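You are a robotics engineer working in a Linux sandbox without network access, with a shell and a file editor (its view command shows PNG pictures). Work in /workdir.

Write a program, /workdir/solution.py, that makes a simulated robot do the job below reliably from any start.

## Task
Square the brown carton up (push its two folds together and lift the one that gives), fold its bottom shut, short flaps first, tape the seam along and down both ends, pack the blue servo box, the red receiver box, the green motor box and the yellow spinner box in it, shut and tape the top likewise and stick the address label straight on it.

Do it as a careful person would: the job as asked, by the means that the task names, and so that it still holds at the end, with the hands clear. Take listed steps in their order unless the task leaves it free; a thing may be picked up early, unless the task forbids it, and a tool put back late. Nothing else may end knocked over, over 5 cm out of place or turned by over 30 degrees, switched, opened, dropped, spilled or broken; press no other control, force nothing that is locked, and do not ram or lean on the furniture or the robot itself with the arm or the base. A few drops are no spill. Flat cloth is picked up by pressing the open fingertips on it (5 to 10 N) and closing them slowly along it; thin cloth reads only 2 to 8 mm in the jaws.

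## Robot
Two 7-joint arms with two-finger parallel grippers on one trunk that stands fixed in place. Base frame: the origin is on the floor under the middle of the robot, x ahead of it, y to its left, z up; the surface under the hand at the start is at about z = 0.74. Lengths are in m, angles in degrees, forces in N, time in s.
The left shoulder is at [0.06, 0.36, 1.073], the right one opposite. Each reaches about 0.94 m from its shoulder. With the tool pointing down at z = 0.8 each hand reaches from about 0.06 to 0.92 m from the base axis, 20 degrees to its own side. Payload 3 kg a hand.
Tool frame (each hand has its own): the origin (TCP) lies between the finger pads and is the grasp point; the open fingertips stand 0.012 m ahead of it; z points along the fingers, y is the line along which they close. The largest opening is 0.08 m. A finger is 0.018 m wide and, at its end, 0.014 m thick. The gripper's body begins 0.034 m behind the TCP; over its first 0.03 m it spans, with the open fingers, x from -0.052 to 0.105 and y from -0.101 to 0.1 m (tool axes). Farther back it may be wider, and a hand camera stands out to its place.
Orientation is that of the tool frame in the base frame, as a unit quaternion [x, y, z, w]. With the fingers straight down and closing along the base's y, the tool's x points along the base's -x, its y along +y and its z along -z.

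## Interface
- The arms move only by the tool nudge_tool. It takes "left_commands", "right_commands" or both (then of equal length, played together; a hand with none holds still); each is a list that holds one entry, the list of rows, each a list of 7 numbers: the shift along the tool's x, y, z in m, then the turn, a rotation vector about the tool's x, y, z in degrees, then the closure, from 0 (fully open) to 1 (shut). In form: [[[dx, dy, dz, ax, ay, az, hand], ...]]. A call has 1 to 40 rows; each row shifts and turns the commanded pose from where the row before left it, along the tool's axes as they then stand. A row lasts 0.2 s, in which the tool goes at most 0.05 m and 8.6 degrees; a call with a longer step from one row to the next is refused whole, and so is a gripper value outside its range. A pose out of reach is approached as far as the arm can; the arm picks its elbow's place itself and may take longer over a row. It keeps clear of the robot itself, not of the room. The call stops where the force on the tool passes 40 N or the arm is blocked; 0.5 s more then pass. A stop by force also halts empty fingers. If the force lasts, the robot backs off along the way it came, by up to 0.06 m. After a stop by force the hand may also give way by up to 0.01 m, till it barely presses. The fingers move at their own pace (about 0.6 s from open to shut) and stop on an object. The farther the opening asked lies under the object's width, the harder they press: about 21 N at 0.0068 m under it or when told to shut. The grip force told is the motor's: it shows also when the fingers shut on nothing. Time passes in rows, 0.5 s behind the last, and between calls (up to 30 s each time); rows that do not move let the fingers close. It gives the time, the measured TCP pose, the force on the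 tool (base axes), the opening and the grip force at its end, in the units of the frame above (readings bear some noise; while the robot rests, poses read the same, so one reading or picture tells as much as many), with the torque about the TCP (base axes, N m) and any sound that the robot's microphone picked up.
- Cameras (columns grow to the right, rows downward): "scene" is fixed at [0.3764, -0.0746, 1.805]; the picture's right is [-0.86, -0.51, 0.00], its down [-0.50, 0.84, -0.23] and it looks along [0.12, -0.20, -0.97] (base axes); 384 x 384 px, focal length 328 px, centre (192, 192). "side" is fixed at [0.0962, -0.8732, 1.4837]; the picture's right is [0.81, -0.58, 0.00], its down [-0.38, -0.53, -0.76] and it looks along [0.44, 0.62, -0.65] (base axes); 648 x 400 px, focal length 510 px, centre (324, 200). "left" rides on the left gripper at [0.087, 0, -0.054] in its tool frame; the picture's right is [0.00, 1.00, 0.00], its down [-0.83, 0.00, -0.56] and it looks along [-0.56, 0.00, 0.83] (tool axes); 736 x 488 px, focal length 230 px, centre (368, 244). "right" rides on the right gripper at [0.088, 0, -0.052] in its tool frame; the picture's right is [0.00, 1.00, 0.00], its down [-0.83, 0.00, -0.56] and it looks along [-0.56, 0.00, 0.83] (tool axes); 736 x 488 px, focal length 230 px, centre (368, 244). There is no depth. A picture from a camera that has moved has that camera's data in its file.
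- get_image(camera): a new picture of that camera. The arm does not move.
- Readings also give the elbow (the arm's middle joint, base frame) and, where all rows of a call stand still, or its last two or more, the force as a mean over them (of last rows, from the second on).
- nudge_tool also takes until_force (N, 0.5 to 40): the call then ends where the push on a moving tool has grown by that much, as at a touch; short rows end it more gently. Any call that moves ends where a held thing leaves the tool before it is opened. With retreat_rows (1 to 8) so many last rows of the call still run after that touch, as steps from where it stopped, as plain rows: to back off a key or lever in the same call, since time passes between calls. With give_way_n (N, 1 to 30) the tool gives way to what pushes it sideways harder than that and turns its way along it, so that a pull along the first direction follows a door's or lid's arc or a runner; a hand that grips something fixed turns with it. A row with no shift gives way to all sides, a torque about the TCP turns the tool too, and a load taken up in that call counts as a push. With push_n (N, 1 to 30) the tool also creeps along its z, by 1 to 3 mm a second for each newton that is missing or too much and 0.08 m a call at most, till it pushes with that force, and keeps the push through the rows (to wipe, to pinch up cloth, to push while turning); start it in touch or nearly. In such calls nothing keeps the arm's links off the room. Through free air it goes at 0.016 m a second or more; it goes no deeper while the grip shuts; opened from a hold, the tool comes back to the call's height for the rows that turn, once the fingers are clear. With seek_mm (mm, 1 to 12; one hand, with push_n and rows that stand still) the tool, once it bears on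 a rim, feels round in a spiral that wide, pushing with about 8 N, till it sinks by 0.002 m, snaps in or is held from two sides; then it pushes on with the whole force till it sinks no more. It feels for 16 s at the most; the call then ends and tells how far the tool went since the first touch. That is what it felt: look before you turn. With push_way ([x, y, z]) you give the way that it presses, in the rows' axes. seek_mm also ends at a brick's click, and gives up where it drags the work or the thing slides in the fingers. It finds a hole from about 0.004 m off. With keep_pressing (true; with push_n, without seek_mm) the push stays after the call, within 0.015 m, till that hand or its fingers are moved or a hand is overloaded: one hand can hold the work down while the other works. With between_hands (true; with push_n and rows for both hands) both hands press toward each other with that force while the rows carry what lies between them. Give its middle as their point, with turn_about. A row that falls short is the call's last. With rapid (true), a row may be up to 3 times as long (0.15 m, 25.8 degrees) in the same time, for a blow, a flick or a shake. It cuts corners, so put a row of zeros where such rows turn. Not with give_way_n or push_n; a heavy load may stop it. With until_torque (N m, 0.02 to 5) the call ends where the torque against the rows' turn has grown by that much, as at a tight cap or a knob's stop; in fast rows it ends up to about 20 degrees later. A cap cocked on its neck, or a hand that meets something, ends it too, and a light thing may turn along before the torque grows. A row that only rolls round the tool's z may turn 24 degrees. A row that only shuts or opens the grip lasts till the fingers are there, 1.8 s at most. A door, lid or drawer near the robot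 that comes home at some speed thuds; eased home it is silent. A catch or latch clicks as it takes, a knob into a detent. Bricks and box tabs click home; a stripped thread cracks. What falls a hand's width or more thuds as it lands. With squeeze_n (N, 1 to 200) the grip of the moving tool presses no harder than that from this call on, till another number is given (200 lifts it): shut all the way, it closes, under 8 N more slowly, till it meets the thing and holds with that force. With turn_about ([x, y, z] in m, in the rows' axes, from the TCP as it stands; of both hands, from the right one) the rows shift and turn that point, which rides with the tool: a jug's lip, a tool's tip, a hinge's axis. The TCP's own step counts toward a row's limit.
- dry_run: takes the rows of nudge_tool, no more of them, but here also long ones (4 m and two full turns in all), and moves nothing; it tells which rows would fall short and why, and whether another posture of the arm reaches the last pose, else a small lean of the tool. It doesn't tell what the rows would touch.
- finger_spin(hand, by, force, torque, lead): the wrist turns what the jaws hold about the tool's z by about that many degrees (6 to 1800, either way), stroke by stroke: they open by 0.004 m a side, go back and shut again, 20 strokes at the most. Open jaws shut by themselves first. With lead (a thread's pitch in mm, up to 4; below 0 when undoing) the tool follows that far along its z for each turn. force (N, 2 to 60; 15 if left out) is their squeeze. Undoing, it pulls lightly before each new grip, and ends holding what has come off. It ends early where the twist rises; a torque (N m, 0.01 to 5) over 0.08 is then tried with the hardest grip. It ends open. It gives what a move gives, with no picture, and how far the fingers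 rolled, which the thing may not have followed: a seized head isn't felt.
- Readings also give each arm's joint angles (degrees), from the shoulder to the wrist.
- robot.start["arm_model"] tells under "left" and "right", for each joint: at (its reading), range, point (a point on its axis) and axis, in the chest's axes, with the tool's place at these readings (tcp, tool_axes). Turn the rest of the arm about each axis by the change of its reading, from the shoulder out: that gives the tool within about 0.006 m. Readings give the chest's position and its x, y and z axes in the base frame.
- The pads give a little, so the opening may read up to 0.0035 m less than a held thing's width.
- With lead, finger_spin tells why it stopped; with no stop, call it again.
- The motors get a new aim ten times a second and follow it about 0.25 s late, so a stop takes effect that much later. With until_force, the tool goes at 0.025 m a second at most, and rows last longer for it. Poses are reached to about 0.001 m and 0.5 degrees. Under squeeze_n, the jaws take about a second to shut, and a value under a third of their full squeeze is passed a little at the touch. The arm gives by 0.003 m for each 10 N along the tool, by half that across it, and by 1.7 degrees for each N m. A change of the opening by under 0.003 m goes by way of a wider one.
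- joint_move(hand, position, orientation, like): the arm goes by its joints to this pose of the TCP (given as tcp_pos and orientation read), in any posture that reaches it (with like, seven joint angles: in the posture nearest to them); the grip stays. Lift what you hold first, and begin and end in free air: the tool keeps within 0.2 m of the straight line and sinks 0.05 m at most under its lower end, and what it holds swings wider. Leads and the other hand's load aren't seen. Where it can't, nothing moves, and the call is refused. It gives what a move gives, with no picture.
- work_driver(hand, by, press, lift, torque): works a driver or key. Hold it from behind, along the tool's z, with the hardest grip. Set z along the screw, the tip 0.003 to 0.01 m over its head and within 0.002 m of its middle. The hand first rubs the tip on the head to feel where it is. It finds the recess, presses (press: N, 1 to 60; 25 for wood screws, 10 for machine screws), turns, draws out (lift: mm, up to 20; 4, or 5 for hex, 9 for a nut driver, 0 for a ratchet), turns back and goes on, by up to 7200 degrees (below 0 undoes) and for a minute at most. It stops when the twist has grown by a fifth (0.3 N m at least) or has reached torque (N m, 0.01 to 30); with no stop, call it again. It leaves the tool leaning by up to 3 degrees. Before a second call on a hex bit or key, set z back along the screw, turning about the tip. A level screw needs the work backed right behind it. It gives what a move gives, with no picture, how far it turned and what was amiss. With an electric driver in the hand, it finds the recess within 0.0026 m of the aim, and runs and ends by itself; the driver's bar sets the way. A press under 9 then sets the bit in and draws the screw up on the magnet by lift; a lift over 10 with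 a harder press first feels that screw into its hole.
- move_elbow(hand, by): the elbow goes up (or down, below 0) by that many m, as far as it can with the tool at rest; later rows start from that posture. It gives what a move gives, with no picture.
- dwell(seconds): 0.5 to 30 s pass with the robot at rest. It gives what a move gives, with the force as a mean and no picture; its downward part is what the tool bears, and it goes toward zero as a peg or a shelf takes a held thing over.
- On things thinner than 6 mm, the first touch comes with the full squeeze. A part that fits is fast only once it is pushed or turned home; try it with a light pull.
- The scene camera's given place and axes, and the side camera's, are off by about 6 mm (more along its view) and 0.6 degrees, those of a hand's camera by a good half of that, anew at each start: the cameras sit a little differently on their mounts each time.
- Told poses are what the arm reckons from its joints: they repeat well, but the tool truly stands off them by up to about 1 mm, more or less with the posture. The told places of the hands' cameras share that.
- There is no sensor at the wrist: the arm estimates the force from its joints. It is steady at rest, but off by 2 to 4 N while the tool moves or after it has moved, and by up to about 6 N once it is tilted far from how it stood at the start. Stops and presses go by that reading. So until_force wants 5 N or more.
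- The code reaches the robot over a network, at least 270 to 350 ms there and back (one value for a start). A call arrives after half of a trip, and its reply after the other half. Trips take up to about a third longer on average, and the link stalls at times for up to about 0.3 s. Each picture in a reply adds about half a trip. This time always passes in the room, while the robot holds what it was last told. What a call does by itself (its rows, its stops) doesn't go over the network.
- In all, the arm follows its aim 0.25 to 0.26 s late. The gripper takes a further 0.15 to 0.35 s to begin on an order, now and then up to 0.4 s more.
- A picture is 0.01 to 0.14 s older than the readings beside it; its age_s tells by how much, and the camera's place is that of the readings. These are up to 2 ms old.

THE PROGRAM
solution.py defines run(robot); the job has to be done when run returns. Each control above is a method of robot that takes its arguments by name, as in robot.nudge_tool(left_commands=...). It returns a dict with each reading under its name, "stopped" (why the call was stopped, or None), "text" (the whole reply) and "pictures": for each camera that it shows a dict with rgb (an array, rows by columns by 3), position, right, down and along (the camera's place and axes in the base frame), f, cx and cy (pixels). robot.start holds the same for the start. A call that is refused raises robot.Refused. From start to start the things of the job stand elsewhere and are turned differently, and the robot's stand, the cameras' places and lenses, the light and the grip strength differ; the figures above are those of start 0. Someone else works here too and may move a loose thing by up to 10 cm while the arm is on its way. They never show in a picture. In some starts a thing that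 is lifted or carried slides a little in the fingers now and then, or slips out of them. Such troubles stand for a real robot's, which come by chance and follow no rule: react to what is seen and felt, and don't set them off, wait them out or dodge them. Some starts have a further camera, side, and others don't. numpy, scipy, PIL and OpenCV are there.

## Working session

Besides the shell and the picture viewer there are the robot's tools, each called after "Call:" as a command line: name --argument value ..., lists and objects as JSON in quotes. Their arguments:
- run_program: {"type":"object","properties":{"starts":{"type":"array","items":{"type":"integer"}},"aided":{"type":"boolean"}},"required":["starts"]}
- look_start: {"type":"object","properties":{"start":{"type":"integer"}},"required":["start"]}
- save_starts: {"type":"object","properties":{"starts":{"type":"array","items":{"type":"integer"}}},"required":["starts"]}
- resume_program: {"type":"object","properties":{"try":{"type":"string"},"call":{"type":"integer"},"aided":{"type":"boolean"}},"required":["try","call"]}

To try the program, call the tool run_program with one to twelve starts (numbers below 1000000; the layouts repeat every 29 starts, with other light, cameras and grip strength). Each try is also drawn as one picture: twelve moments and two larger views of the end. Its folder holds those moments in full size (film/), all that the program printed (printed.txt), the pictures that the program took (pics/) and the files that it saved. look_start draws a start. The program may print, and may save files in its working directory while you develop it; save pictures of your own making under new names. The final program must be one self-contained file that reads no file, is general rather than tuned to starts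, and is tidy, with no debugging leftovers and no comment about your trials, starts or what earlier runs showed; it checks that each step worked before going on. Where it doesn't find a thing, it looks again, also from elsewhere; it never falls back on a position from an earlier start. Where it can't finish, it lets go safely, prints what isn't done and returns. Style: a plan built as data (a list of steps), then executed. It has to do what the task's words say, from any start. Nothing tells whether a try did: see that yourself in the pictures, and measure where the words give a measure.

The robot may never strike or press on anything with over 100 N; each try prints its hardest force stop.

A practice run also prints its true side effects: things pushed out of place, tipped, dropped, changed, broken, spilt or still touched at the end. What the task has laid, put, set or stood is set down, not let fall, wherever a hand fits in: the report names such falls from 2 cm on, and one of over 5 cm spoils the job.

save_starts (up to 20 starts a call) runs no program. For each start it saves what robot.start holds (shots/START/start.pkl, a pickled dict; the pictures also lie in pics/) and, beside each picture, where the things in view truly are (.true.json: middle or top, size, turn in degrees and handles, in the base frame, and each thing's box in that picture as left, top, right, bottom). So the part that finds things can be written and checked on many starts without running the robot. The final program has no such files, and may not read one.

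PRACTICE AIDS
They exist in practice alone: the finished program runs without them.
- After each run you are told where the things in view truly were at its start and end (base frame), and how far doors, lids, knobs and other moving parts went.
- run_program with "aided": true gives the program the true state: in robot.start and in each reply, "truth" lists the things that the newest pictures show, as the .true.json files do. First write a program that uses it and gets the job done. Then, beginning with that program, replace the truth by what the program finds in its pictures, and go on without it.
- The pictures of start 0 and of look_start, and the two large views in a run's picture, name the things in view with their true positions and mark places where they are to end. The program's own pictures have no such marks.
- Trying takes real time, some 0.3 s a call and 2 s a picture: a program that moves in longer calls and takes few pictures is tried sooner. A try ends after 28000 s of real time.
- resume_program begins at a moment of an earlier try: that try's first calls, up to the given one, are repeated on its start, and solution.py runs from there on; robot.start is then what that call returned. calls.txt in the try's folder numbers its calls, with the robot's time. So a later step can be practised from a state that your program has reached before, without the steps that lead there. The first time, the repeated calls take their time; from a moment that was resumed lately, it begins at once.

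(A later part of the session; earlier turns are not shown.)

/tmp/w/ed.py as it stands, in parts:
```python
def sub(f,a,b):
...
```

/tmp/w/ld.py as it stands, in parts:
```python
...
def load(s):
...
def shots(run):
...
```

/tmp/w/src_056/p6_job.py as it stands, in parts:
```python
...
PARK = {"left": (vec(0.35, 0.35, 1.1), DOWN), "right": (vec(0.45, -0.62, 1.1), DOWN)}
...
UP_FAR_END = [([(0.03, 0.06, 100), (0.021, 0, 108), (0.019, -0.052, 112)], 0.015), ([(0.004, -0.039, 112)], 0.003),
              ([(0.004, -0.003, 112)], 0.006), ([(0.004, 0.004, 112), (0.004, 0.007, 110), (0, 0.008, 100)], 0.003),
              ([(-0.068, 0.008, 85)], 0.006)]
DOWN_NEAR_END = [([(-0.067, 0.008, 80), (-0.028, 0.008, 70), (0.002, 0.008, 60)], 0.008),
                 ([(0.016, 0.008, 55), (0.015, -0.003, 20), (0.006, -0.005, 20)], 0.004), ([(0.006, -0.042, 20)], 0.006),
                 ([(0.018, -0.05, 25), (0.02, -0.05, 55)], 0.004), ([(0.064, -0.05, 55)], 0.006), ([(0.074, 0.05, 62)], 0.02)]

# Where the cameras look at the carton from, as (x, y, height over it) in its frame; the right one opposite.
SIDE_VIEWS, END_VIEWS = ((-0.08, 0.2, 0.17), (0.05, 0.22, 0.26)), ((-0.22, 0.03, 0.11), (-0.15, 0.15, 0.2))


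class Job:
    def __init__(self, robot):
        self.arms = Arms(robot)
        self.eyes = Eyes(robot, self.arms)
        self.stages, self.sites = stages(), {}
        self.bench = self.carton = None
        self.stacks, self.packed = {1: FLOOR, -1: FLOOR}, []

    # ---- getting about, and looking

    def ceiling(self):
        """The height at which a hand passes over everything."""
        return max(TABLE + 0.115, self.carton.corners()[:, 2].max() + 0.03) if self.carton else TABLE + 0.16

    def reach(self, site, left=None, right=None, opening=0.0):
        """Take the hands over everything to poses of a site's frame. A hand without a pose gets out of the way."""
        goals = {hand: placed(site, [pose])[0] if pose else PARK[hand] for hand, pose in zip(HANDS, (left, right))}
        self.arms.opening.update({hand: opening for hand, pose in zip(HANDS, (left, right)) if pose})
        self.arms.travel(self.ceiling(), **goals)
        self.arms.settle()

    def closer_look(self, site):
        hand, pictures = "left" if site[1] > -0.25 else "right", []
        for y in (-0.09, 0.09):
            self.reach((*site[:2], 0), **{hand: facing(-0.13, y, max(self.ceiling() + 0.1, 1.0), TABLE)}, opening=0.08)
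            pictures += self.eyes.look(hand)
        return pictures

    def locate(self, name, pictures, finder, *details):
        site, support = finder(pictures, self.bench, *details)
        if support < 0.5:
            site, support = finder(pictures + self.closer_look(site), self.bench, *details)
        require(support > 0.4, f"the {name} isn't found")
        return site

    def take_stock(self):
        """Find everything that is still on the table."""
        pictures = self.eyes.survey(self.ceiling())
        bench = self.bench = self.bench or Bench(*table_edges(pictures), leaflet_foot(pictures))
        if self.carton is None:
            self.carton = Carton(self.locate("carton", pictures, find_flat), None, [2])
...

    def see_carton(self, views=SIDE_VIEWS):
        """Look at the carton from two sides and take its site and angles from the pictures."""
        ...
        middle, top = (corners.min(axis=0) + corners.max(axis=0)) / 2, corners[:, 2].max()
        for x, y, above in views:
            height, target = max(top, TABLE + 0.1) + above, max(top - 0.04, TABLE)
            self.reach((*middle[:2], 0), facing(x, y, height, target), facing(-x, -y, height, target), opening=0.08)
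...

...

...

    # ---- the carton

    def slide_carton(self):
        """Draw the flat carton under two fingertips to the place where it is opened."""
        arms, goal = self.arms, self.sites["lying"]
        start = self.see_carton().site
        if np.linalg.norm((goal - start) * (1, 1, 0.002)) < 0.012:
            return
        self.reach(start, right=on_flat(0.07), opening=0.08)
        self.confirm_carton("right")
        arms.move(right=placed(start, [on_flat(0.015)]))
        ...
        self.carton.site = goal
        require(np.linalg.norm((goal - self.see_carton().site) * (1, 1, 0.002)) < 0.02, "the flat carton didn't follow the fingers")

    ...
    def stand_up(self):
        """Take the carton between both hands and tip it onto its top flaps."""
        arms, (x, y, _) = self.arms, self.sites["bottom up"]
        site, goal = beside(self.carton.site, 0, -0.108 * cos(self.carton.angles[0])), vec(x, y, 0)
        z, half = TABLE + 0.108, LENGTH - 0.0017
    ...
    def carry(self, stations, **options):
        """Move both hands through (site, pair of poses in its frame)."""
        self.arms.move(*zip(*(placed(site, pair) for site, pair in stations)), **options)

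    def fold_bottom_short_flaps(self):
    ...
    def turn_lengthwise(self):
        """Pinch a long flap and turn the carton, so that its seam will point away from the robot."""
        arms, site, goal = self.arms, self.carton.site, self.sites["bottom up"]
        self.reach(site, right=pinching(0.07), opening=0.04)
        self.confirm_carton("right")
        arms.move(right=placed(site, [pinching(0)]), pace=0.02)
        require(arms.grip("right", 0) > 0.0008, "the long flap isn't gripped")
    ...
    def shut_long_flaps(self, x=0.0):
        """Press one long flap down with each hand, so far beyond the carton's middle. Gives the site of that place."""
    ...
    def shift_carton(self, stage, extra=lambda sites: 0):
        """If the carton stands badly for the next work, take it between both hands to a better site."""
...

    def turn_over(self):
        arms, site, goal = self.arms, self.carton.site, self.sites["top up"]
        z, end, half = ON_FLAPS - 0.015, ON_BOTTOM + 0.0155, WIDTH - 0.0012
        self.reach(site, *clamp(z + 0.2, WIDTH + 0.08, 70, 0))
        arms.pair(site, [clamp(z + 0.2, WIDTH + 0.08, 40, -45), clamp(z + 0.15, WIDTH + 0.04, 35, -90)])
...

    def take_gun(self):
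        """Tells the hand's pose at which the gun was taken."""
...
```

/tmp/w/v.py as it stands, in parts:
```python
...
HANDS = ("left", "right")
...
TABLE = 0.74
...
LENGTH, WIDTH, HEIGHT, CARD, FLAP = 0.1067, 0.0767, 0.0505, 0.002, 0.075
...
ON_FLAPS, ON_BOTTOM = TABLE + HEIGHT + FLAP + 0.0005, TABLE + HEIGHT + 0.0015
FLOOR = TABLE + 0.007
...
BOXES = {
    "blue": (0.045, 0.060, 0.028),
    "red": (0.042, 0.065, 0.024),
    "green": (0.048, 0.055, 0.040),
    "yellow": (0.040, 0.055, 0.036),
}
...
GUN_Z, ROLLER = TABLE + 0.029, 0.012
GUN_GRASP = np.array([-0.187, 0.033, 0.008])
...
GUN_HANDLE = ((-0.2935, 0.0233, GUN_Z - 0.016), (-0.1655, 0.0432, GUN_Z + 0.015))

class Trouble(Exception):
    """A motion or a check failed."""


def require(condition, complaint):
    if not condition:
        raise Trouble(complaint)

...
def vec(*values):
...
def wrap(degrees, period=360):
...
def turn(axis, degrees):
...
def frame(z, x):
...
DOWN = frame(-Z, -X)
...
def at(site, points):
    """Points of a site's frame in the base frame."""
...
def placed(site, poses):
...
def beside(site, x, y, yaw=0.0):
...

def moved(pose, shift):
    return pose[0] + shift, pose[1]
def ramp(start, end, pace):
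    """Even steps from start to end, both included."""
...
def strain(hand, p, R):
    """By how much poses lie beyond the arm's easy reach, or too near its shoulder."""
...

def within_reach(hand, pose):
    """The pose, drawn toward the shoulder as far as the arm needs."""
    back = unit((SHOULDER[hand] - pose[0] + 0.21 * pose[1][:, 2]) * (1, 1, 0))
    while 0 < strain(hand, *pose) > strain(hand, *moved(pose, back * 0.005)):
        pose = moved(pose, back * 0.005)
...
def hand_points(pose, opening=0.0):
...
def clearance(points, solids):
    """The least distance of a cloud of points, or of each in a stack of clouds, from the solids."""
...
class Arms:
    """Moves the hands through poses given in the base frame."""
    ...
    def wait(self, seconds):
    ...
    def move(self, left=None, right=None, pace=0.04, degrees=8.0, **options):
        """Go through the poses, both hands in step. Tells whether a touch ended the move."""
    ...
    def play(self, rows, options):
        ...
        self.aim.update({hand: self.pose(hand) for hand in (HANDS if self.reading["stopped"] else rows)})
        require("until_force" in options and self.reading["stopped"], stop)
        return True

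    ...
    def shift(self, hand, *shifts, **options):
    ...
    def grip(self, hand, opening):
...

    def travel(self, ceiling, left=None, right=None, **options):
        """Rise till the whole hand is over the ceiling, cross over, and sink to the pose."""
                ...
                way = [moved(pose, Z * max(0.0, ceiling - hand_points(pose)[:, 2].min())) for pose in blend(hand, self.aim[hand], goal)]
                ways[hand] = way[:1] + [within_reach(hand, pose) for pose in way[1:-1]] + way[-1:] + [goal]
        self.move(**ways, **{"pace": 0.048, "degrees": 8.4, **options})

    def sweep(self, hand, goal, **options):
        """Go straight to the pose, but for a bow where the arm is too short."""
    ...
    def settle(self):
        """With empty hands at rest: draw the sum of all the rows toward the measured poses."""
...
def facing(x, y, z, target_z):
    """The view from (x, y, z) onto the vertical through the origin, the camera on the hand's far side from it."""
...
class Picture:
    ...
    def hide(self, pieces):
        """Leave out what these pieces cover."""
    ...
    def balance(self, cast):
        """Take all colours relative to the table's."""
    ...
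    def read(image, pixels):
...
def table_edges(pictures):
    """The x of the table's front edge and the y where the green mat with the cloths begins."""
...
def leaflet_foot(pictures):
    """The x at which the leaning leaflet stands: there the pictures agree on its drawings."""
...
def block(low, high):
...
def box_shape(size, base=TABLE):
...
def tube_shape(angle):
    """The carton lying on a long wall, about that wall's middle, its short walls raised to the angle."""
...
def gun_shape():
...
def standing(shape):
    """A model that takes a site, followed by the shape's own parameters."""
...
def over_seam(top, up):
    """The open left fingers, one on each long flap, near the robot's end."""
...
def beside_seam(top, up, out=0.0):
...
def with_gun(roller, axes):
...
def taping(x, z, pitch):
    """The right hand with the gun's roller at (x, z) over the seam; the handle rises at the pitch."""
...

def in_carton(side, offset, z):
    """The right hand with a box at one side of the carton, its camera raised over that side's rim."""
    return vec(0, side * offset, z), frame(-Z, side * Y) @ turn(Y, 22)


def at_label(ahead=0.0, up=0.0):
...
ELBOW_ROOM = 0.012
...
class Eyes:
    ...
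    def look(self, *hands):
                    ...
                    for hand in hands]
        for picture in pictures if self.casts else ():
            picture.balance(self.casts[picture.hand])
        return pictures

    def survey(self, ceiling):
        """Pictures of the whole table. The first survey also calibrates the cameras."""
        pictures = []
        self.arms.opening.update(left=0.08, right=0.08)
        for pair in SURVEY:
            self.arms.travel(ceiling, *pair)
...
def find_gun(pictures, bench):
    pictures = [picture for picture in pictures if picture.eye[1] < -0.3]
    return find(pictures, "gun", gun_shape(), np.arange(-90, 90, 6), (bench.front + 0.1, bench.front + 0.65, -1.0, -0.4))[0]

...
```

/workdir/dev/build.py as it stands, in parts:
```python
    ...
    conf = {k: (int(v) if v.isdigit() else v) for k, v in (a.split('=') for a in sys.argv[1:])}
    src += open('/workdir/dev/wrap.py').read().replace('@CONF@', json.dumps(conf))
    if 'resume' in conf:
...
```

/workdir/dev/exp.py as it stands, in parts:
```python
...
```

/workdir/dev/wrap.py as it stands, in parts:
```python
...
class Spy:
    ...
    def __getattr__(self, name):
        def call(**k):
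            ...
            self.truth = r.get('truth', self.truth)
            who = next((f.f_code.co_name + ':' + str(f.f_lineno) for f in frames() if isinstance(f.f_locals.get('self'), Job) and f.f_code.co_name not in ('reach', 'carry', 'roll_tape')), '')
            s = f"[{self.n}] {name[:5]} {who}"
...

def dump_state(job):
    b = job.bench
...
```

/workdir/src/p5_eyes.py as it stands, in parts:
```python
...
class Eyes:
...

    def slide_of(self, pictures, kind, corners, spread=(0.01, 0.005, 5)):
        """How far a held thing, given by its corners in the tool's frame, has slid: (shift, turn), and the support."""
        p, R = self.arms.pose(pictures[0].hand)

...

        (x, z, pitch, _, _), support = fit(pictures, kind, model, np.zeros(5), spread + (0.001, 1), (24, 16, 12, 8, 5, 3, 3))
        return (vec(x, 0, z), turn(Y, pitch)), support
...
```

```bash
cd /tmp/w; cat > e.py <<'EOF'
from ed import sub
import re
f='/workdir/src/p6_job.py'; s=open(f).read()
def swap(start,end,new):
    global s
    a=s.index(start); b=s.index(end,a) if end else len(s); s=s[:a]+new+s[b:]
swap('class Job:','    # ---- the carton\n','''class Job:
    def __init__(self, robot):
        self.arms = Arms(robot)
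        self.eyes = Eyes(robot, self.arms)
        self.stages, self.sites, self.packed = stages(), {}, {}
        self.bench = self.carton = self.doubted = self.gun_home = None
        self.laden, self.put_down = (), None

    # ---- getting about, and looking

    def ceiling(self):
        """The height at which a hand passes over everything."""
        return max(TABLE + 0.115, np.vstack(self.carton.pieces())[:, 2].max() + 0.03) if self.carton else TABLE + 0.16

    def reach(self, site, left=None, right=None, opening=0.0):
        """Take the empty hands over everything to poses of a site's frame. A hand without a pose gets out of the way."""
        poses = {hand: pose for hand, pose in zip(HANDS, (left, right)) if pose and hand not in self.laden}
        self.arms.opening.update(dict.fromkeys(poses, opening))
        self.arms.travel(self.ceiling() + 0.1 * bool(self.laden), **{**PARK, **dict(zip(poses, placed(site, poses.values())))})
        self.arms.settle()

    def look_from(self, **views):
        self.reach((0, 0, 0), **{hand: within_reach(hand, pose) for hand, pose in views.items()}, opening=0.08)
        return self.eyes.look(*(hand for hand in views if hand not in self.laden))

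    def look_over(self, site, height, aside=0.13):
        """Two pictures of a place, by the nearer hand."""
        hand = "left" if site[1] > -0.22 else "right"
        views = placed((*site[:2], 0), [facing(-aside, y, height, TABLE) for y in (-0.05, 0.05)])
        return [picture for pose in views for picture in self.look_from(**{hand: pose})]

    def hidden(self, pictures, *things):
        for picture, thing in itertools.product(pictures, things):
            picture.hide(thing.pieces())
        return pictures

    def locate(self, name, pictures, finder, *hiding):
        """Find a thing in the pictures, and look closer if they leave a doubt."""
        thing, support = finder(self.hidden(pictures, *hiding))
        if support < 0.5:
            closer = self.hidden(self.look_over(thing.site, max(self.ceiling() + 0.1, 1.0)), *hiding)
            thing, support = likeliest([(thing, support), finder(closer), finder(pictures + closer)])
        require(support > 0.35, f"the {name} isn't found")
        return thing

    def take_stock(self):
        """Find everything that is still on the table."""
        pictures = self.eyes.survey(self.ceiling())
        bench = self.bench = self.bench or Bench(*table_edges(pictures), leaflet_foot(pictures))
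        self.carton = self.carton or self.locate("carton", pictures, lambda seen: find_flat(seen, bench))
        bench.feeder = bench.feeder or self.locate("label", pictures, lambda seen: find_feeder(seen, bench))
        tall = [self.carton] * (self.carton.middle is not None)
        bench.gun = self.locate("tape gun", pictures, lambda seen: find_gun(seen, bench), *tall)
        for name in BOXES:
            if name not in self.packed:
                self.locate_box(name, self.hidden(pictures, bench.gun), tall)

    def locate_box(self, name, pictures, hiding):
        """A box stands on the table, unless it has fallen into the carton or onto something."""
        bench, (x, y, _) = self.bench, self.carton.site
        box, support = find_box(pictures, name, bench.area(), [TABLE])
        if support < 0.5 and self.carton.middle == ON_BOTTOM:
            bases = [FLOOR] + [other.base + other.size[2] for other in self.packed.values()]
            inside, more = find_box(self.look_over(self.carton.site, 1.04, 0.04), name, (x - 0.1, x + 0.1, y - 0.07, y + 0.07), bases)
            if more > max(support, 0.25):
                self.packed[name] = inside
                bench.boxes.pop(name, None)
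                return
        if support < 0.5:
            bases, region = TABLE + vec(0, 0.02, 0.04, 0.075, 0.115), np.add(bench.area(), (-0.02, 0, 0, 0.05))
            box = self.locate(f"{name} box", pictures, lambda seen: find_box(seen, name, region, bases), bench.gun)
        bench.boxes[name] = box

    def see_carton(self, views=SIDE_VIEWS):
        """Look at the carton from two sides and take its site and angles from the pictures, which are given back."""
        corners, pictures = np.vstack(self.carton.pieces()), []
        middle, top = (corners.min(axis=0) + corners.max(axis=0)) / 2, corners[:, 2].max()
        for x, y, above in views:
            height, target = max(top, TABLE + 0.1) + above, max(top - 0.04, TABLE)
            pair = placed((*middle[:2], 0), [facing(x, y, height, target), facing(-x, -y, height, target)])
            pictures += self.look_from(**dict(zip(HANDS, pair)))
            carton, support = self.carton.seek(pictures)
            if support > 0.52 and len(pictures) > 1:
                break
        require(support > 0.4, "the carton isn't found")
        self.carton = carton
        return pictures

    def confirm_carton(self, *hands):
        """A last look from close by. A doubt that a full look has since cleared isn't raised again."""
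        carton, doubted = self.carton, self.doubted
        found, support = carton.fitted(self.eyes.look(*hands), carton.values(), 4, reaches=(20, 12, 8, 5, 4, 3))
        if support < 0.4 or gap(found.site, carton.site) > 0.011:
            self.doubted = carton.site
            require(doubted is not None and gap(doubted, carton.site) < 0.005, "the carton seems to have moved")

    # ---- the boxes

    def home_in(self, name, hand, kind, shape, site, pose_at, distances):
        """Bring a hand nearer to a thing in stages, with a look at each. Gives the thing's site."""
        for distance in distances:
            seen, support = fit(self.eyes.look(hand), kind, standing(lambda: shape), site, (0.006, 0.006, 5))
            require(support > 0.3 and gap(seen, site) < 0.016, f"the {name} isn't where it was")
            site = seen
            self.arms.go(hand, backed(pose_at(site), distance), **({"pace": 0.03} if distance else {"until_force": 10}))
        require(np.linalg.norm(self.arms.pose(hand)[0] - pose_at(site)[0]) < 0.005, f"the hand met something at the {name}")
        return site

    def pick(self, name, grasp):
        """Take a box up. Gives its corners in the tool's frame."""
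        arms, box, hand = self.arms, self.bench.boxes[name], grasp.hand
        self.reach((0, 0, 0), **{hand: backed(box.pose(grasp, grasp.askew), 0.075)}, opening=box.opening(grasp))
        box.site = self.home_in(f"{name} box", hand, name, box_shape(box.size, box.base), box.site,
                                lambda site: Box(site, box.size, box.base).pose(grasp, grasp.askew), (0.03, 0))
        require(abs(arms.grip(hand, 0) - box.width(grasp) + 0.0015) < 0.005, f"the {name} box isn't gripped")
        pose = arms.aim[hand]
        self.laden, self.put_down = (hand,), lambda: self.put_back(hand, pose)
        arms.go(hand, moved(backed(pose, 0.04), Z * 0.005), pace=0.02)
        p, R = box.pose(grasp)
        return (box.corners() - p) @ R

    def bring(self, name, hand, corners, R, there, hover):
        """Carry the box over a place and see how it has slid. Gives the hand's pose that stands it there."""
        self.arms.travel(self.ceiling() + there.size[2] - 0.012, **{hand: moved(standing_on(corners, R, there), Z * hover)})
        require(self.arms.width(hand) > 0.01, f"the {name} box slipped out")
        (shift, turned), support = self.eyes.slide_of(hand, name, corners)
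        return standing_on(corners @ turned.T + shift if support > 0.4 else corners, R, there)

    def set_down(self, hand, pose):
        """Lower the box from over the pose till it stands, and let it go."""
        arms = self.arms
        arms.go(hand, moved(pose, Z * 0.025), pace=0.025)
        arms.go(hand, moved(pose, Z * -0.002), until_force=8, pace=0.005)
        width = arms.width(hand)
        arms.grip(hand, min(width + 0.012, 0.08) if width > 0.01 else 0.06)
        self.laden, self.put_down = (), None
        arms.shift(hand, Z * 0.06, pace=0.015)

    def put_back(self, hand, pose):
        if self.arms.width(hand) > 0.01:
            self.arms.travel(self.ceiling() + 0.05, **{hand: moved(pose, Z * 0.04)})
            self.set_down(hand, pose)

    def put_aside(self, name, busy, carton):
        """Move a box out of the busy points, to where it can be taken from beside the carton's solids."""
        bench, box = self.bench, self.bench.boxes[name]
        grasp = bench.best_grasp(box, bench.solids(name) + self.carton.solids())
        there = bench.spot_for(name, grasp, busy, carton)
        corners = self.pick(name, grasp)
        self.set_down(grasp.hand, self.bring(name, grasp.hand, corners, there.pose(grasp)[1], there, 0.045))
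        self.check_box(name, grasp.hand, there)
        bench.boxes[name] = there

    def check_box(self, name, hand, there):
        shape = box_shape(there.size, there.base)
        site, support = fit(self.eyes.look(hand), name, standing(lambda: shape), there.site, (0.006, 0.006, 5))
        require(support > 0.25 and gap(site, there.site) < 0.02, f"the {name} box doesn't stand where it was put")

    def choose_sites(self):
        """Where to work. Gives the points that the work takes up."""
        self.sites = {name: stage.best_site(self.bench) for name, stage in self.stages.items() if name != "label"}
        lying, site = self.stages["lying"], self.carton.site
        if lying.cost(self.bench, site) < lying.cost(self.bench, self.sites["lying"]) + 0.03:
            self.sites["lying"] = site
        swept = [at(between_site, filled(tube_shape(2))) for between_site in self.bench.slide(site, self.sites["lying"])]
        return thinned(np.vstack([at(site, self.stages[name].points) for name, site in self.sites.items()] + swept))

    def make_room(self):
        """Put aside the boxes that are in the way of the work, or couldn't be got at beside the open carton."""
        if self.carton.angles[0] > 15:
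            return
        bench, busy = self.bench, self.choose_sites()
        carton = Carton(self.sites["top up"], ON_BOTTOM, (-45, -20, -75, -75)).solids()
        waiting = [name for name, box in bench.boxes.items() if clearance(busy, box.solids()) < ELBOW_ROOM
                   or bench.packing_grasp(box, bench.solids(name) + carton).shortfall > 0.004]
        while waiting:
            name = min(waiting, key=lambda n: bench.best_grasp(bench.boxes[n], bench.solids(n)).shortfall)
            waiting.remove(name)
            self.put_aside(name, busy, carton)

    def slot(self, box, grasp, side):
        """The box as it would stand at one side of the carton, on the floor or on a packed one."""
        offset = side * max(0.032, box.size[grasp.quarter % 2] / 2 + 0.004)
        site = beside(self.carton.site, 0, offset, -90 * (side + grasp.quarter))
        column = Box(site, (*box.size[:2], 0.2)).solids()
        tops = [other.base + other.size[2] for other in self.packed.values() if clearance(filled([other.corners()]), column) < -0.003]
        return Box(site, box.size, max([FLOOR] + tops))

    def pack(self, name):
        if name in self.packed:
            return
        arms, bench, carton = self.arms, self.bench, self.carton.solids()
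        if bench.packing_grasp(bench.boxes[name], bench.solids(name) + carton).shortfall > 0.005:
            self.put_aside(name, at(self.carton.site, self.stages["top up"].points), carton)
        box = bench.boxes[name]
        grasp = bench.packing_grasp(box, bench.solids(name) + carton)
        there = min((self.slot(box, grasp, side) for side in (1, -1)), key=lambda slot: slot.base)
        R = there.pose(grasp._replace(tilt=PACKING_TILTS[0]))[1]
        pose = self.bring(name, "right", self.pick(name, grasp), R, there, 1.0 - there.base - box.size[2])
        self.confirm_carton("right")
        arms.go("right", moved(pose, Z * (0.92 - pose[0][2])))
        self.set_down("right", pose)
        arms.go("right", moved(pose, Z * (1.0 - pose[0][2])))
        self.check_box(name, "right", there)
        self.packed[name] = there
        del bench.boxes[name]

''')
def rep(a,b,n=1):
    global s
    assert s.count(a)==n,(a,s.count(a)); s=s.replace(a,b)
rep('''        arms, goal = self.arms, self.sites["lying"]
        start = self.see_carton().site
        if np.linalg.norm((goal - start) * (1, 1, 0.002)) < 0.012:
            return
''','''        self.see_carton()
        arms, start, goal = self.arms, self.carton.site, self.sites["lying"]
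        if gap(start, goal) < 0.012 or self.carton.angles[0] > 15:
            return
''')
rep('''        require(np.linalg.norm((goal - self.see_carton().site) * (1, 1, 0.002)) < 0.02, "the flat''','''        self.see_carton()
        require(gap(self.carton.site, goal) < 0.02, "the flat''')
s=re.sub(r'        require\((.*)self\.see_carton\(\)',r'        self.see_carton()\n        require(\1self.carton',s)
rep('''        arms, (x, y, _) = self.arms, self.sites["bottom up"]
''','''        if self.carton.middle is not None:
            return
        arms, (x, y, _) = self.arms, self.sites["bottom up"]
''')
rep('''        self.arms.move(*zip(*(placed(site, pair) for site, pair in stations)), **options)
''','''        self.laden, self.put_down = HANDS, self.lower_carton
        self.arms.move(*zip(*(placed(site, pair) for site, pair in stations)), **options)
        self.laden, self.put_down = (), None

    def lower_carton(self):
        self.arms.move(*([moved(self.arms.aim[hand], Z * -0.13)] for hand in HANDS), until_force=6)
''')
rep('''"""Move both hands through (site, pair of poses in its frame)."""''','''"""Move both hands, with the carton between them, through (site, pair of poses in its frame)."""''')
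rep('''        arms, site, goal = self.arms, self.carton.site, self.sites["bottom up"]
''','''        arms, site, goal = self.arms, self.carton.site, self.sites["bottom up"]
        if abs(site[2] - goal[2]) < 12:
            return
''')
rep('''    def turn_over(self):
''','''    def turn_over(self):
        if self.carton.middle == ON_BOTTOM:
            return
''')
swap('    def take_gun(self):',None,'''    def grip_gun(self, pose):
        """Close the right hand on the gun's handle, at this pose of the gun's frame."""
        arms, gun = self.arms, self.bench.gun
        arms.opening["right"] = 0.056
        arms.travel(self.ceiling(), right=placed(gun.site, [moved(pose, Z * 0.16)])[0])
        gun.site = self.home_in("tape gun", "right", "gun", gun_shape(gun.side), gun.site, lambda site: placed(site, [pose])[0], (0.06, 0))
        require(abs(arms.grip("right", 0) - 0.021) < 0.006, "the tape gun isn't gripped")

    def turn_gun_over(self):
        """The gun lies on its wrong side: raise it by the end of its handle, and lay it down the other way."""
        arms, bench = self.arms, self.bench
        goal = bench.spot_for_gun(self.carton.solids())
        self.grip_gun(by_gun_end(-1, 0))
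        raising = placed(bench.gun.site, [by_gun_end(-1, angle) for angle in ramp(0, 90, 6)])
        arms.go("right", *(within_reach("right", pose, -0.01) for pose in raising), pace=0.012)
        arms.travel(TABLE + 0.29, right=placed(goal, [by_gun_end(1, 90, 0.015)])[0], pace=0.02, degrees=5)
        arms.go("right", *placed(goal, [by_gun_end(1, angle, -0.001) for angle in ramp(90, 0, 6)]), pace=0.012)
        arms.grip("right", 0.056)
        arms.shift("right", Z * 0.1, pace=0.02)
        bench.gun = self.locate("tape gun", self.look_over(goal, 1.05), lambda seen: find_gun(seen, bench), self.carton)
        require(bench.gun.side > 0, "the tape gun still lies on its wrong side")

    def take_gun(self):
        """Gives the corners of the gun's handle in the tool's frame."""
        self.grip_gun(with_gun(Z * GUN_Z, np.eye(3)))
        self.gun_home = self.gun_home or Gun(self.bench.gun.site)
        self.laden, self.put_down = ("right",), self.return_gun
        handle = (block(*GUN_HANDLE) - Z * GUN_Z - GUN_GRASP) @ DOWN
        (shift, turned), _ = self.eyes.slide_of("right", "red", handle)
        self.arms.shift("right", Z * 0.03, pace=0.006)
        self.arms.shift("right", Z * 0.22, pace=0.03)
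        return handle @ turned.T + shift

    def return_gun(self):
        arms, rest = self.arms, placed(self.gun_home.site, [with_gun(Z * GUN_Z, np.eye(3))])[0]
        if arms.width("right") < 0.01:
            return
        arms.sweep("right", moved(arms.aim["right"], Z * lack(1.15, arms.aim["right"][0][2])), pace=0.03)
        arms.sweep("right", (vec(0.42, -0.55, 1.15), arms.aim["right"][1]), pace=0.03)
        arms.sweep("right", moved(rest, Z * 0.25), pace=0.03, degrees=6)
        arms.go("right", moved(rest, Z * 0.03), pace=0.03)
        arms.go("right", rest, pace=0.005, until_force=10)
        require(arms.width("right") > 0.01, "the tape gun slipped out")
        arms.grip("right", 0.056)
        self.bench.gun, self.gun_home, self.laden, self.put_down = self.gun_home, None, (), None
        arms.shift("right", Z * 0.15, pace=0.015)

    def roll_tape(self, stretches, end, handle):
        """Before each stretch, a look at the handle tells how the gun has slid."""
        site, top, way = self.carton.site, self.carton.top(), []
        for stations, pace in stretches:
            require(self.arms.width("right") > 0.01, "the tape gun slipped out")
            slide, support = self.eyes.slide_of("right", "red", handle)
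            way = way[-1:] + placed(site, [taping(end * (LENGTH + x), top + z, pitch) for x, z, pitch in stations])
            self.arms.go("right", *(allow_for(slide, pose) if support > 0.4 else pose for pose in way), pace=pace, degrees=3.5)

    def tape(self, stage):
        """The left hand holds the flaps shut; the gun runs up the far end, along the seam and down the near end."""
        arms, top = self.arms, self.carton.top()
        if self.bench.gun.side < 0:
            self.reach((0, 0, 0))
            self.turn_gun_over()
        if min(self.carton.angles[2:]) > 70 and self.is_taped():
            if self.gun_home:
                self.take_gun()
                self.return_gun()
            return
        self.shift_carton(stage)
        site = self.carton.site
        self.shut_long_flaps(0.065)
        arms.shift("left", Z * 0.009)
        arms.opening["left"] = 0.024
        arms.move(left=placed(site, [over_seam(top, 0.007)]), pace=0.012)
        arms.move(left=placed(site, [over_seam(top, -0.005)]), pace=0.004)
        arms.shift("right", Z * 0.03)
        self.carton.angles[:] = 90
        handle = self.take_gun()
        arms.sweep("right", placed(site, [taping(LENGTH + 0.035, top + 0.11, 100)])[0], pace=0.03, degrees=5)
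        self.roll_tape(UP_FAR_END, 1, handle)
        arms.move(left=placed(site, [over_seam(top, 0.045), moved(over_seam(top, 0.065), Y * 0.08)]), pace=0.02)
        arms.opening["left"] = 0
        arms.move(left=placed(site, [beside_seam(top, 0.05, 0.03), beside_seam(top, 0.01)]), pace=0.02)
        arms.move(left=placed(site, [beside_seam(top, -0.005)]), pace=0.005)
        self.roll_tape(DOWN_NEAR_END, -1, handle)
        arms.move(left=placed(site, [beside_seam(top, 0.03, 0.02), beside_seam(top, 0.15, 0.15)]), pace=0.02)
        self.return_gun()
        self.see_carton()
        require(self.is_taped(), "the tape doesn't cover the seam and both ends")

    def is_taped(self):
        seam, *ends = tape_cover(self.look_from(**dict(zip(HANDS, placed(self.carton.site, at_ends(self.carton.top()))))), self.carton)
        return seam > 0.9 and min(ends) > 0.85

    def take_label(self):
        arms, feeder = self.arms, self.bench.feeder
        hand = np.vstack([hand_points(pose, 0.03) for pose in placed(feeder.site, [at_label(ahead, 0.008) for ahead in (0, -0.025)])])
        self.shift_carton("label", lambda sites: np.array([
            12 * lack(0.008, clearance(hand, Carton(site, ON_BOTTOM, (90,) * 4).solids()[:1])) for site in sites]))
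        self.reach(feeder.site, right=at_label(-0.03, 0.09), opening=0.032)
        site, support = fit(self.eyes.look("right"), "paper", standing(label_shape), feeder.site, (0.004, 0.004, 2), (6, 4, 3, 3))
        require(support > 0.4, "the label isn't where it was")
        arms.move(right=placed(site, [at_label(-0.025, 0.006)]), pace=0.02)
        arms.move(right=placed(site, [at_label(0, 0.006), at_label(0, 0.002)]), pace=0.005)
        arms.grip("right", 0)
        self.laden = ("right",)
        arms.move(right=placed(site, [at_label(-0.003, 0.02)]), pace=0.004)
        arms.move(right=placed(site, [at_label(-0.01, 0.1)]), pace=0.008)
        self.eyes.look("right")

    def stick_label(self):
        """Lay the label down from its far end on; the left fingers hold it while the right ones let go, and press it on."""
        arms, site = self.arms, self.carton.site
        arms.travel(TABLE + 0.28, right=placed(site, [moved(laying(51), Z * 0.1)])[0], pace=0.025, degrees=6)
        self.confirm_carton("right")
        arms.move(right=placed(site, [moved(laying(51), Z * 0.04)]), pace=0.015)
        arms.move(right=placed(site, [laying(a) for a in ramp(51, 13, 6)]), pace=0.005)
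        self.laden, arms.opening["left"] = (), 0
        arms.travel(self.ceiling(), left=placed(site, [moved(on_label(0.015, 0.05), Y * 0.1)])[0])
        arms.move(left=placed(site, [on_label(0.015, 0.03)]), pace=0.02)
        arms.move(left=placed(site, [on_label(0.015, -0.003)]), pace=0.005)
        arms.grip("right", 0.012)
        arms.move(right=placed(site, [moved(laying(13, 50), vec(-0.028, 0, 0.008))]), pace=0.002, degrees=3)
        arms.move(right=placed(site, [moved(laying(13, 50), vec(-0.035, 0, 0.06))]), pace=0.008)
        arms.travel(TABLE + 0.25, right=PARK["right"])
        presses = [on_label(along, up) for along in (0.05, 0.08, 0.1) for up in (0.025, -0.003, 0.025)]
        arms.move(left=placed(site, [on_label(0.015, 0.025)] + presses), pace=0.006)
        self.see_carton()

    # ---- after a setback, and at the end

    def clear_hands(self):
        self.reach((0, 0, 0))

    def draw_off(self, hands):
        arms = self.arms
        for hand in hands:
            arms.grip(hand, min(arms.width(hand) + 0.02, 0.08) if arms.width(hand) > 0.001 else 0.004)
        if hands:
            arms.move(**{hand: [backed(arms.aim[hand], 0.03)] for hand in hands}, pace=0.01)
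            arms.travel(self.ceiling() + 0.04, **{hand: PARK[hand] for hand in hands})

    def let_go(self):
        """Draw the hands off the work, and put down what they hold, unless it is the label."""
        laden = self.laden
        self.arms.wait(1)
        self.draw_off([hand for hand in HANDS if hand not in laden])
        if self.put_down:
            self.put_down()
            self.laden, self.put_down = (), None
            self.draw_off(laden)

    def recover(self):
        """Let go, and look at everything anew."""
        self.let_go()
        if self.carton:
            self.see_carton()
        if self.carton and not self.laden:
            self.take_stock()


# After a setback, the work goes back by so many steps.
Step = namedtuple("Step", "name action arguments back", defaults=((), 0))

PLAN = [
    Step("find the things", Job.take_stock),
    Step("make room", Job.make_room),
    Step("bring the flat carton into reach", Job.slide_carton, back=1),
    Step("square the carton up", Job.square_up, back=2),
    Step("stand it bottom up", Job.stand_up),
    Step("fold the bottom's short flaps", Job.fold_bottom_short_flaps),
    Step("turn it lengthwise", Job.turn_lengthwise),
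    Step("fold the bottom's long flaps", Job.fold_long_flaps),
    Step("tape the bottom", Job.tape, ["bottom up"]),
    Step("turn the carton over", Job.turn_over),
    Step("spread the top's long flaps", Job.spread_long_flaps),
    Step("spread the top's short flaps", Job.spread_short_flaps),
    Step("pack the blue servo box", Job.pack, ["blue"]),
    Step("pack the red receiver box", Job.pack, ["red"]),
    Step("pack the green motor box", Job.pack, ["green"]),
    Step("pack the yellow spinner box", Job.pack, ["yellow"]),
    Step("fold the top's short flaps", Job.fold_top_short_flaps),
    Step("fold the top's long flaps", Job.fold_long_flaps),
    Step("tape the top", Job.tape, ["top up"]),
    Step("take the label", Job.take_label),
    Step("stick the label on", Job.stick_label),
    Step("clear the hands", Job.clear_hands),
]
''')
rep('''SIDE_VIEWS, END_VIEWS = ((-0.08, 0.2, 0.17), (0.05, 0.22, 0.26)), ((-0.22, 0.03, 0.11), (-0.15, 0.15, 0.2))''','''SIDE_VIEWS = (-0.08, 0.2, 0.17), (0.05, 0.22, 0.26)''')
rep('''# Where the cameras look at the carton from, as (x, y, height over it) in its frame; the right one opposite.''','''# Where the left camera looks at the carton from, as (x, y, height over it); the right one stands opposite.''')
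rep('def see_carton(self, views=SIDE_VIEWS):','def see_carton(self):'); rep('in views:\n            height','in SIDE_VIEWS:\n            height')
open(f,'w').write(s)
open('/workdir/src/p7_run.py','w').write('''ATTEMPTS = 5


def attempt(robot, name, action, *arguments):
    """Tells whether the action went through."""
    try:
        action(*arguments)
        return True
    except (Trouble, robot.Refused, ValueError) as trouble:
        print(f"While trying to {name}: {trouble}")
        return False


def run(robot):
    job, index, settled, setbacks = Job(robot), 0, True, [0] * len(PLAN)
    while index < len(PLAN) and max(setbacks) < ATTEMPTS:
        step = PLAN[index]
        if not settled:
            settled = attempt(robot, "find the things again", job.recover)
            setbacks[index] += not settled
        elif attempt(robot, step.name, step.action, job, *step.arguments):
            index += 1
        else:
            setbacks[index] += 1
            index, settled = index - step.back, False
    if index < len(PLAN):
        attempt(robot, "let go", job.let_go)
        print("Not done: " + "; ".join(step.name for step in PLAN[index:]))
    else:
        print("The carton is packed, taped and labelled.")
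''')
sub('p3','''def in_carton(side, offset, z):
    """The right hand with a box at one side of the carton, its camera raised over that side's rim."""
    return vec(0, side * offset, z), frame(-Z, side * Y) @ turn(Y, 22)
''','''def at_ends(top):
    """The left camera on the carton's near end, the right one on its far end."""
    return [facing(x, y, top + 0.11, top - 0.04) for x, y in ((-0.22, 0.03), (0.22, -0.03))]


def standing_on(corners, R, box):
    """The hand's pose at which a held box, with these corners in the tool's frame, stands at a box's place."""
    turned = corners @ R.T
    return vec(*box.site[:2] - turned[:, :2].mean(axis=0), box.base - turned[:, 2].min()), R
''')
sub('p1','''def moved(pose''','''def gap(site, other):
    return np.linalg.norm(np.subtract(site, other) * (1, 1, 0.002))


def moved(pose''')
sub('p1','''def within_reach(hand, pose):''','''def within_reach(hand, pose, slack=0.0):''')
sub('p1','while 0 < strain','while slack < strain')
sub('p1','''class Trouble(Exception):
    """A motion or a check failed."""
''','''class Trouble(Exception):
    """A motion or a check failed."""


class OutOfReach(Trouble):
    """An arm fell short of a pose."""
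''')
sub('p1','''        require("until_force" in options and self.reading["stopped"], stop)
''','''        if not self.reading["stopped"]:
            raise OutOfReach(stop)
        require("until_force" in options, stop)
''')
sub('p1','''    def travel(self, ceiling, left=None, right=None, **options):''','''    def travel(self, ceiling, left=None, right=None, tries=3, **options):''')
sub('p1','''                ways[hand] = way[:1] + [within_reach(hand, pose) for pose in way[1:-1]] + way[-1:] + [goal]
        self.move(**ways, **{"pace": 0.048, "degrees": 8.4, **options})
''','''                slacks = [0.012] + [0.0] * (len(way) - 2) + [0.012]
                ways[hand] = [within_reach(hand, pose, slack) for pose, slack in zip(way, slacks)] + [goal]
        try:
            self.move(**ways, **{"pace": 0.048, "degrees": 8.4, **options})
        except OutOfReach:
            if tries == 1:
                raise
            self.travel(ceiling, left, right, tries - 1, **options)
''')
sub('p5','''    def slide_of(self, pictures, kind, corners, spread=(0.01, 0.005, 5)):''','''    def slide_of(self, hand, kind, corners):''')
sub('p5','self.arms.pose(pictures[0].hand)','self.arms.pose(hand)')
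sub('p5','''support = fit(pictures, kind, model, np.zeros(5), spread + (0.001, 1), (24, 16, 12, 8, 5, 3, 3))''','''support = fit(self.look(hand), kind, model, np.zeros(5), (0.01, 0.005, 5, 0.001, 1), (24, 16, 12, 8, 5, 3, 3))''')
sub('p5','''        for picture in pictures if self.casts else ():
            picture.balance(self.casts[picture.hand])
        return pictures

    def survey''','''        for picture in pictures if self.casts else ():
            other = HANDS[picture.hand == "left"]
            points = hand_points(self.arms.pose(other), self.arms.width(other))
            ahead = points[(points - picture.eye) @ picture.axes[:, 2] > 0.02]
            picture.hide([ahead] if len(ahead) else [])
            picture.balance(self.casts[picture.hand])
        return pictures

    def survey''')
sub('p5','''    pictures = [picture for picture in pictures if picture.eye[1] < -0.3]
''','''    pictures = [picture for picture in pictures if picture.hand == "right"]
''')
# ---- wrapper
f='/workdir/dev/wrap.py'; s=open(f).read()
swap('def dump_state(job):',None,'''def pack_obj(o):
    if isinstance(o, (Carton, Box, Gun, Feeder, Bench)): return ('@', type(o).__name__, {k: pack_obj(v) for k, v in vars(o).items()})
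    return {k: pack_obj(v) for k, v in o.items()} if isinstance(o, dict) else o
def unpack_obj(o):
    if isinstance(o, tuple) and len(o) == 3 and isinstance(o[0], str) and o[0] == '@':
        x = object.__new__(globals()[o[1]]); vars(x).update({k: unpack_obj(v) for k, v in o[2].items()}); return x
    return {k: unpack_obj(v) for k, v in o.items()} if isinstance(o, dict) else o

def dump_state(job):
    return dict(n=job.arms.robot.n, opening=job.arms.opening, aim=job.arms.aim, mounts=job.eyes.mounts, casts=job.eyes.casts,
                job=pack_obj({k: v for k, v in vars(job).items() if k not in ('arms', 'eyes', 'stages', 'put_down')}))

def load_state(job, S):
    job.arms.robot.n = S['n']; job.arms.opening, job.arms.aim = S['opening'], S['aim']
    job.eyes.mounts, job.eyes.casts = S['mounts'], S['casts']
    if 'job' in S: return vars(job).update(unpack_obj(S['job']))
    job.carton = Carton(**S['carton']); b = S['bench']
    job.bench = Bench(b['front'], b['mat'], b['leaflet']); job.bench.gun = Gun(b['gun']); job.bench.feeder = Feeder(b['feeder'])
    job.bench.boxes = {k: Box(**v) for k, v in b['boxes'].items()}; job.sites = S['rest']['sites']
    job.packed = {k: Box((0, 0, 0), BOXES[k]) for k in S['rest']['packed']}

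_see, _stock, _seek, _fit, _cover, _attempt = Job.see_carton, Job.take_stock, Carton.seek, fit, tape_cover, attempt
def fit(*a, **k):
    v, q = _fit(*a, **k); f = sys._getframe(1)
    if f.f_code.co_name == 'slide_of': log(f"   SLIDE {a[1]} {mm(v[:2],1000,1)} {v[2]:.1f} q{q:.2f}")
    elif isinstance(f.f_locals.get('self'), Job) or sys._getframe(2).f_code.co_name == 'confirm_carton':
        log(f"   FIT {a[1]} {mm(v[:2])} {v[2]:.1f} q{q:.2f} d {mm(v[:2]-a[3][:2])} {v[2]-a[3][2]:.1f}")
    return v, q
def seek(self, *a, **k):
    c, q = _seek(self, *a, **k); seek.q = q; return c, q
def tape_cover(*a):
    r = _cover(*a); log('   TAPE', np.round(r, 2)); return r
def see(job):
    spy, belief = job.arms.robot, pickle.loads(pickle.dumps(vars(job.carton)))
    try: return _see(job)
    finally:
        c = job.carton; t = true_carton(spy.truth, c)
        spy.shots[-1]['belief'] = belief; spy.shots[-1]['true'] = t and dict(vars(t))
        s = f"   SEE {mm(c.site[:2])} y{c.site[2]:.1f} a{mm(c.angles,1)} sk{c.skew:.0f} q{getattr(seek, 'q', 0):.2f}"
        if t:
            e = c.site - t.site; s += f" err {mm(e[:2],1000,1)} y{e[2]:.1f} true {mm(t.angles,1)}" + (' BAD' if np.abs(e * (1, 1, 0.0015)).max() > 0.0035 else '')
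        log(s)
def stock(job):
    _stock(job); b = job.bench; f = lambda v: f"{mm(v[:2])},{v[2]:.0f}"
    log(f"   STOCK front {b.front:.3f} mat {b.mat:.3f} leaflet {b.leaflet:.3f} carton {f(job.carton.site)} gun {f(b.gun.site)} {b.gun.side} feeder {f(b.feeder.site)}",
        *(f"{k}{'*' * (k in job.packed)} {f(v.site)} h{v.size[2]*1000:.0f} z{v.base*1000:.0f}" for k, v in {**b.boxes, **job.packed}.items()))
Job.see_carton, Job.take_stock, Carton.seek = see, stock, seek
PLAN[0] = PLAN[0]._replace(action=stock)
ATTEMPTS = CONF.get('attempts', ATTEMPTS)
_run, _Job = run, Job

def run(robot):
    global attempt, Job, PLAN
    spy = Spy(robot); job = _Job(spy); first = CONF.get('step', 0); names = [s.name for s in PLAN]
    if CONF.get('resume'): load_state(job, pickle.load(open(f"/workdir/runs/{CONF['resume']}/state{first}.pkl", 'rb')))
    PLAN = [s._replace(back=min(s.back, i)) for i, s in enumerate(PLAN[first:CONF.get('last', 99) + 1])]
    def attempt(robot, name, action, *arguments):
        index = names.index(name) if name in names else 99
        if index < 99 and not os.path.exists(f'state{index}.pkl'): pickle.dump(dump_state(job), open(f'state{index}.pkl', 'wb'))
        log(f"==== {index} {name} after call {spy.n} cpu {time.process_time():.0f}"); spy.peak = 0
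        def logged(*a):
            try: action(*a)
            except Exception as e: log('   TROUBLE', repr(e)[:150]); raise
        ok = _attempt(robot, name, logged, *arguments)
        log(f"   peak {spy.peak:.0f}", {k: np.round(v, 3).tolist() for k, v in job.sites.items()} if index == 1 else '')
        return ok
    _Job.__new__ = lambda *a: job; _Job.__init__ = lambda *a: None
    try: _run(spy)
    finally:
        pickle.dump(dump_state(job), open(f'state{first + len(PLAN)}.pkl', 'wb'))
        for s in spy.shots:
            ok, png = cv2.imencode('.png', np.asarray(s['shot']['rgb'], np.uint8), [cv2.IMWRITE_PNG_COMPRESSION, 1]); s['shot'] = {**s['shot'], 'rgb': png}
        pickle.dump(dict(shots=spy.shots, mounts=job.eyes.mounts, casts=job.eyes.casts), open('shots.pkl', 'wb'))
''')
s=s.replace("not in ('reach', 'carry', 'roll_tape')","not in ('reach', 'carry', 'roll_tape', 'look_from')")
open(f,'w').write(s)
EOF
python3 e.py && /workdir/dev/build.py x=1
sed -i "s/b.gun=a\['gun'\]; b.feeder=a\['feeder'\]/b.gun=Gun(a['gun']); b.feeder=Feeder(a['feeder'])/" plan.py
sed -i "s/step = PLAN/step = PLAN/; s/PLAN\[{step}:\]=\[(\"experiment\",experiment)\]/PLAN[{step}:]=[Step(\"experiment\",experiment)]/" /workdir/dev/exp.py
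cat > mk.py <<'EOF'
# the whole plan on the mock, with vision stubbed out
import sys,os,pickle,time,numpy as np
sys.path.insert(0,'/workdir/dev')
import v as S
from mock import Mock
import plan
for n in ('Box','Gun','Feeder','Bench'): setattr(plan,n,getattr(S,n))
class J(S.Job):
    def take_stock(self):
        self.bench,flat=plan.bench(self.s); self.carton=S.Carton(flat,None,[2])
    def see_carton(self,*a): return []
    def confirm_carton(self,*h): pass
    def is_taped(self): self.flip=not getattr(self,'flip',True); return True
    def pick(self,name,g):
        self.notes+=f' {name[0]}{g.hand[0].upper()}{g.tilt}'+(f'!{g.shortfall*1000:.0f}' if g.shortfall>0.0005 else ''); return S.Job.pick(self,name,g)
S.fit=lambda pictures,kind,model,guess,*a,**k:(S.vec(*guess),1.0)
S.Eyes.look=lambda self,*h:[]
S.Arms.width=lambda self,h:0.04
real=S.require
S.require=lambda c,m: None if 'gripped' in str(m) else real(c,m)
for s in map(int,sys.argv[1:]):
    m=Mock(s); j=J(m); j.s=s; j.notes=''; out=''; t0=time.time()
    for st in S.PLAN:
        n0=len(m.trace); getattr(j,st.action.__name__)(*st.arguments)
        bad=[(S.strain(h,*t[h]),h,t[h]) for t in m.trace[n0:] for h in S.HANDS]
        if bad and max(b[0] for b in bad)>0.013:
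            w,h,(p,R)=max(bad,key=lambda b:b[0]); out+=f'\n     {st.name} {h} {round(w*1000)} {np.round(p,2).tolist()}'
        if st.name=='make room': j.notes+=' |'
    print(s,f"t{m.r['clock']:.0f} cpu{time.time()-t0:.0f}",j.notes,out,flush=True)
EOF
(python3 mk.py $(seq 0 2 28) > m1.txt 2>&1 & python3 mk.py $(seq 1 2 27) > m2.txt 2>&1; wait); cat m1.txt m2.txt
```

```text
0 t688 cpu15  | bR12 rR22 gR30 yR22 
2 t726 cpu20  rR10 gR10 | bR22 rR12 gR12 yR22 
4 t750 cpu23  rR10 gR10 yR10 | bR30 rR12 gR22 yR22 
6 t684 cpu15  | bR12 rR22 gR22 yR30 
8 t723 cpu18  bR10 | bR22 rR30!1 gR22 yR22 
10 t695 cpu12  rR10 | bR22 rR12 gR22 yR22 
12 t802 cpu28  bR0 rR10 gR10 yR10 | bR12 rR12 gR22 yR12 
     pack the yellow spinner box right 15 [0.67, -0.83, 0.85]
14 t725 cpu20  gR10 | bR30 rR22 gR22 yR22 
16 t742 cpu22  bR10 yR10 | bR12 rR22 gR22 yR12 
18 t689 cpu16  | bR22 rR22 gR12 yR22 
20 t705 cpu19  rR10 | bR12 rR22 gR22 yR12 
22 t734 cpu20  yL22 | bR22 rR12 gR12 yR30!3 
     fold the top's short flaps right 14 [0.33, -0.33, 0.88]
24 t714 cpu14  bR10 | bR12 rR22 gR22 yR22 
26 t732 cpu12  gR10 | bR12 rR22 gR12 yR22 
     fold the top's short flaps right 15 [0.32, -0.34, 0.88]
28 t687 cpu13  | bR22 rR22 gR22 yR22 
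1 t688 cpu15  | bR22 rR12 gR22 yR12 
3 t796 cpu28  bR10 rR10 gR10 yR0 | bR12 rR12 gR22 yR12 
     fold the top's short flaps right 14 [0.33, -0.34, 0.88]
5 t707 cpu17  bR10 | bR12 rR22 gR22 yR12 
7 t688 cpu15  | bR30 rR22 gR22 yR12!1 
9 t688 cpu16  | bR22 rR22 gR22 yR30 
     pack the yellow spinner box right 22 [0.78, -0.25, 0.84]
11 t746 cpu17  bR10 rR10 gR-12 | bR12 rR22 gR22 yR22!1 
13 t726 cpu20  bR10 | bR22 rR22 gR12 yR12 
15 t707 cpu16  | bR22 rR30 gR22 yR22 
17 t768 cpu25  bR10 gR10 yR10 | bR12 rR22 gR12 yR22 
19 t737 cpu23  rR10 gL22 | bR12 rR12 gR12!1 yR22 
     pack the red receiver box right 15 [0.77, -0.11, 0.84]
21 t711 cpu19  bR0 | bR22 rR22 gR22 yR30 
23 t725 cpu23  bR10 gR10 | bR12 rR22 gR12 yR22!3 
25 t731 cpu13  bR10 yL34 | bR22 rR12 gR30 yR22 
27 t748 cpu16  bR10 rL22 | bR12 rR12 gR30 yR22 
     fold the top's short flaps right 14 [0.33, -0.33, 0.88]
```

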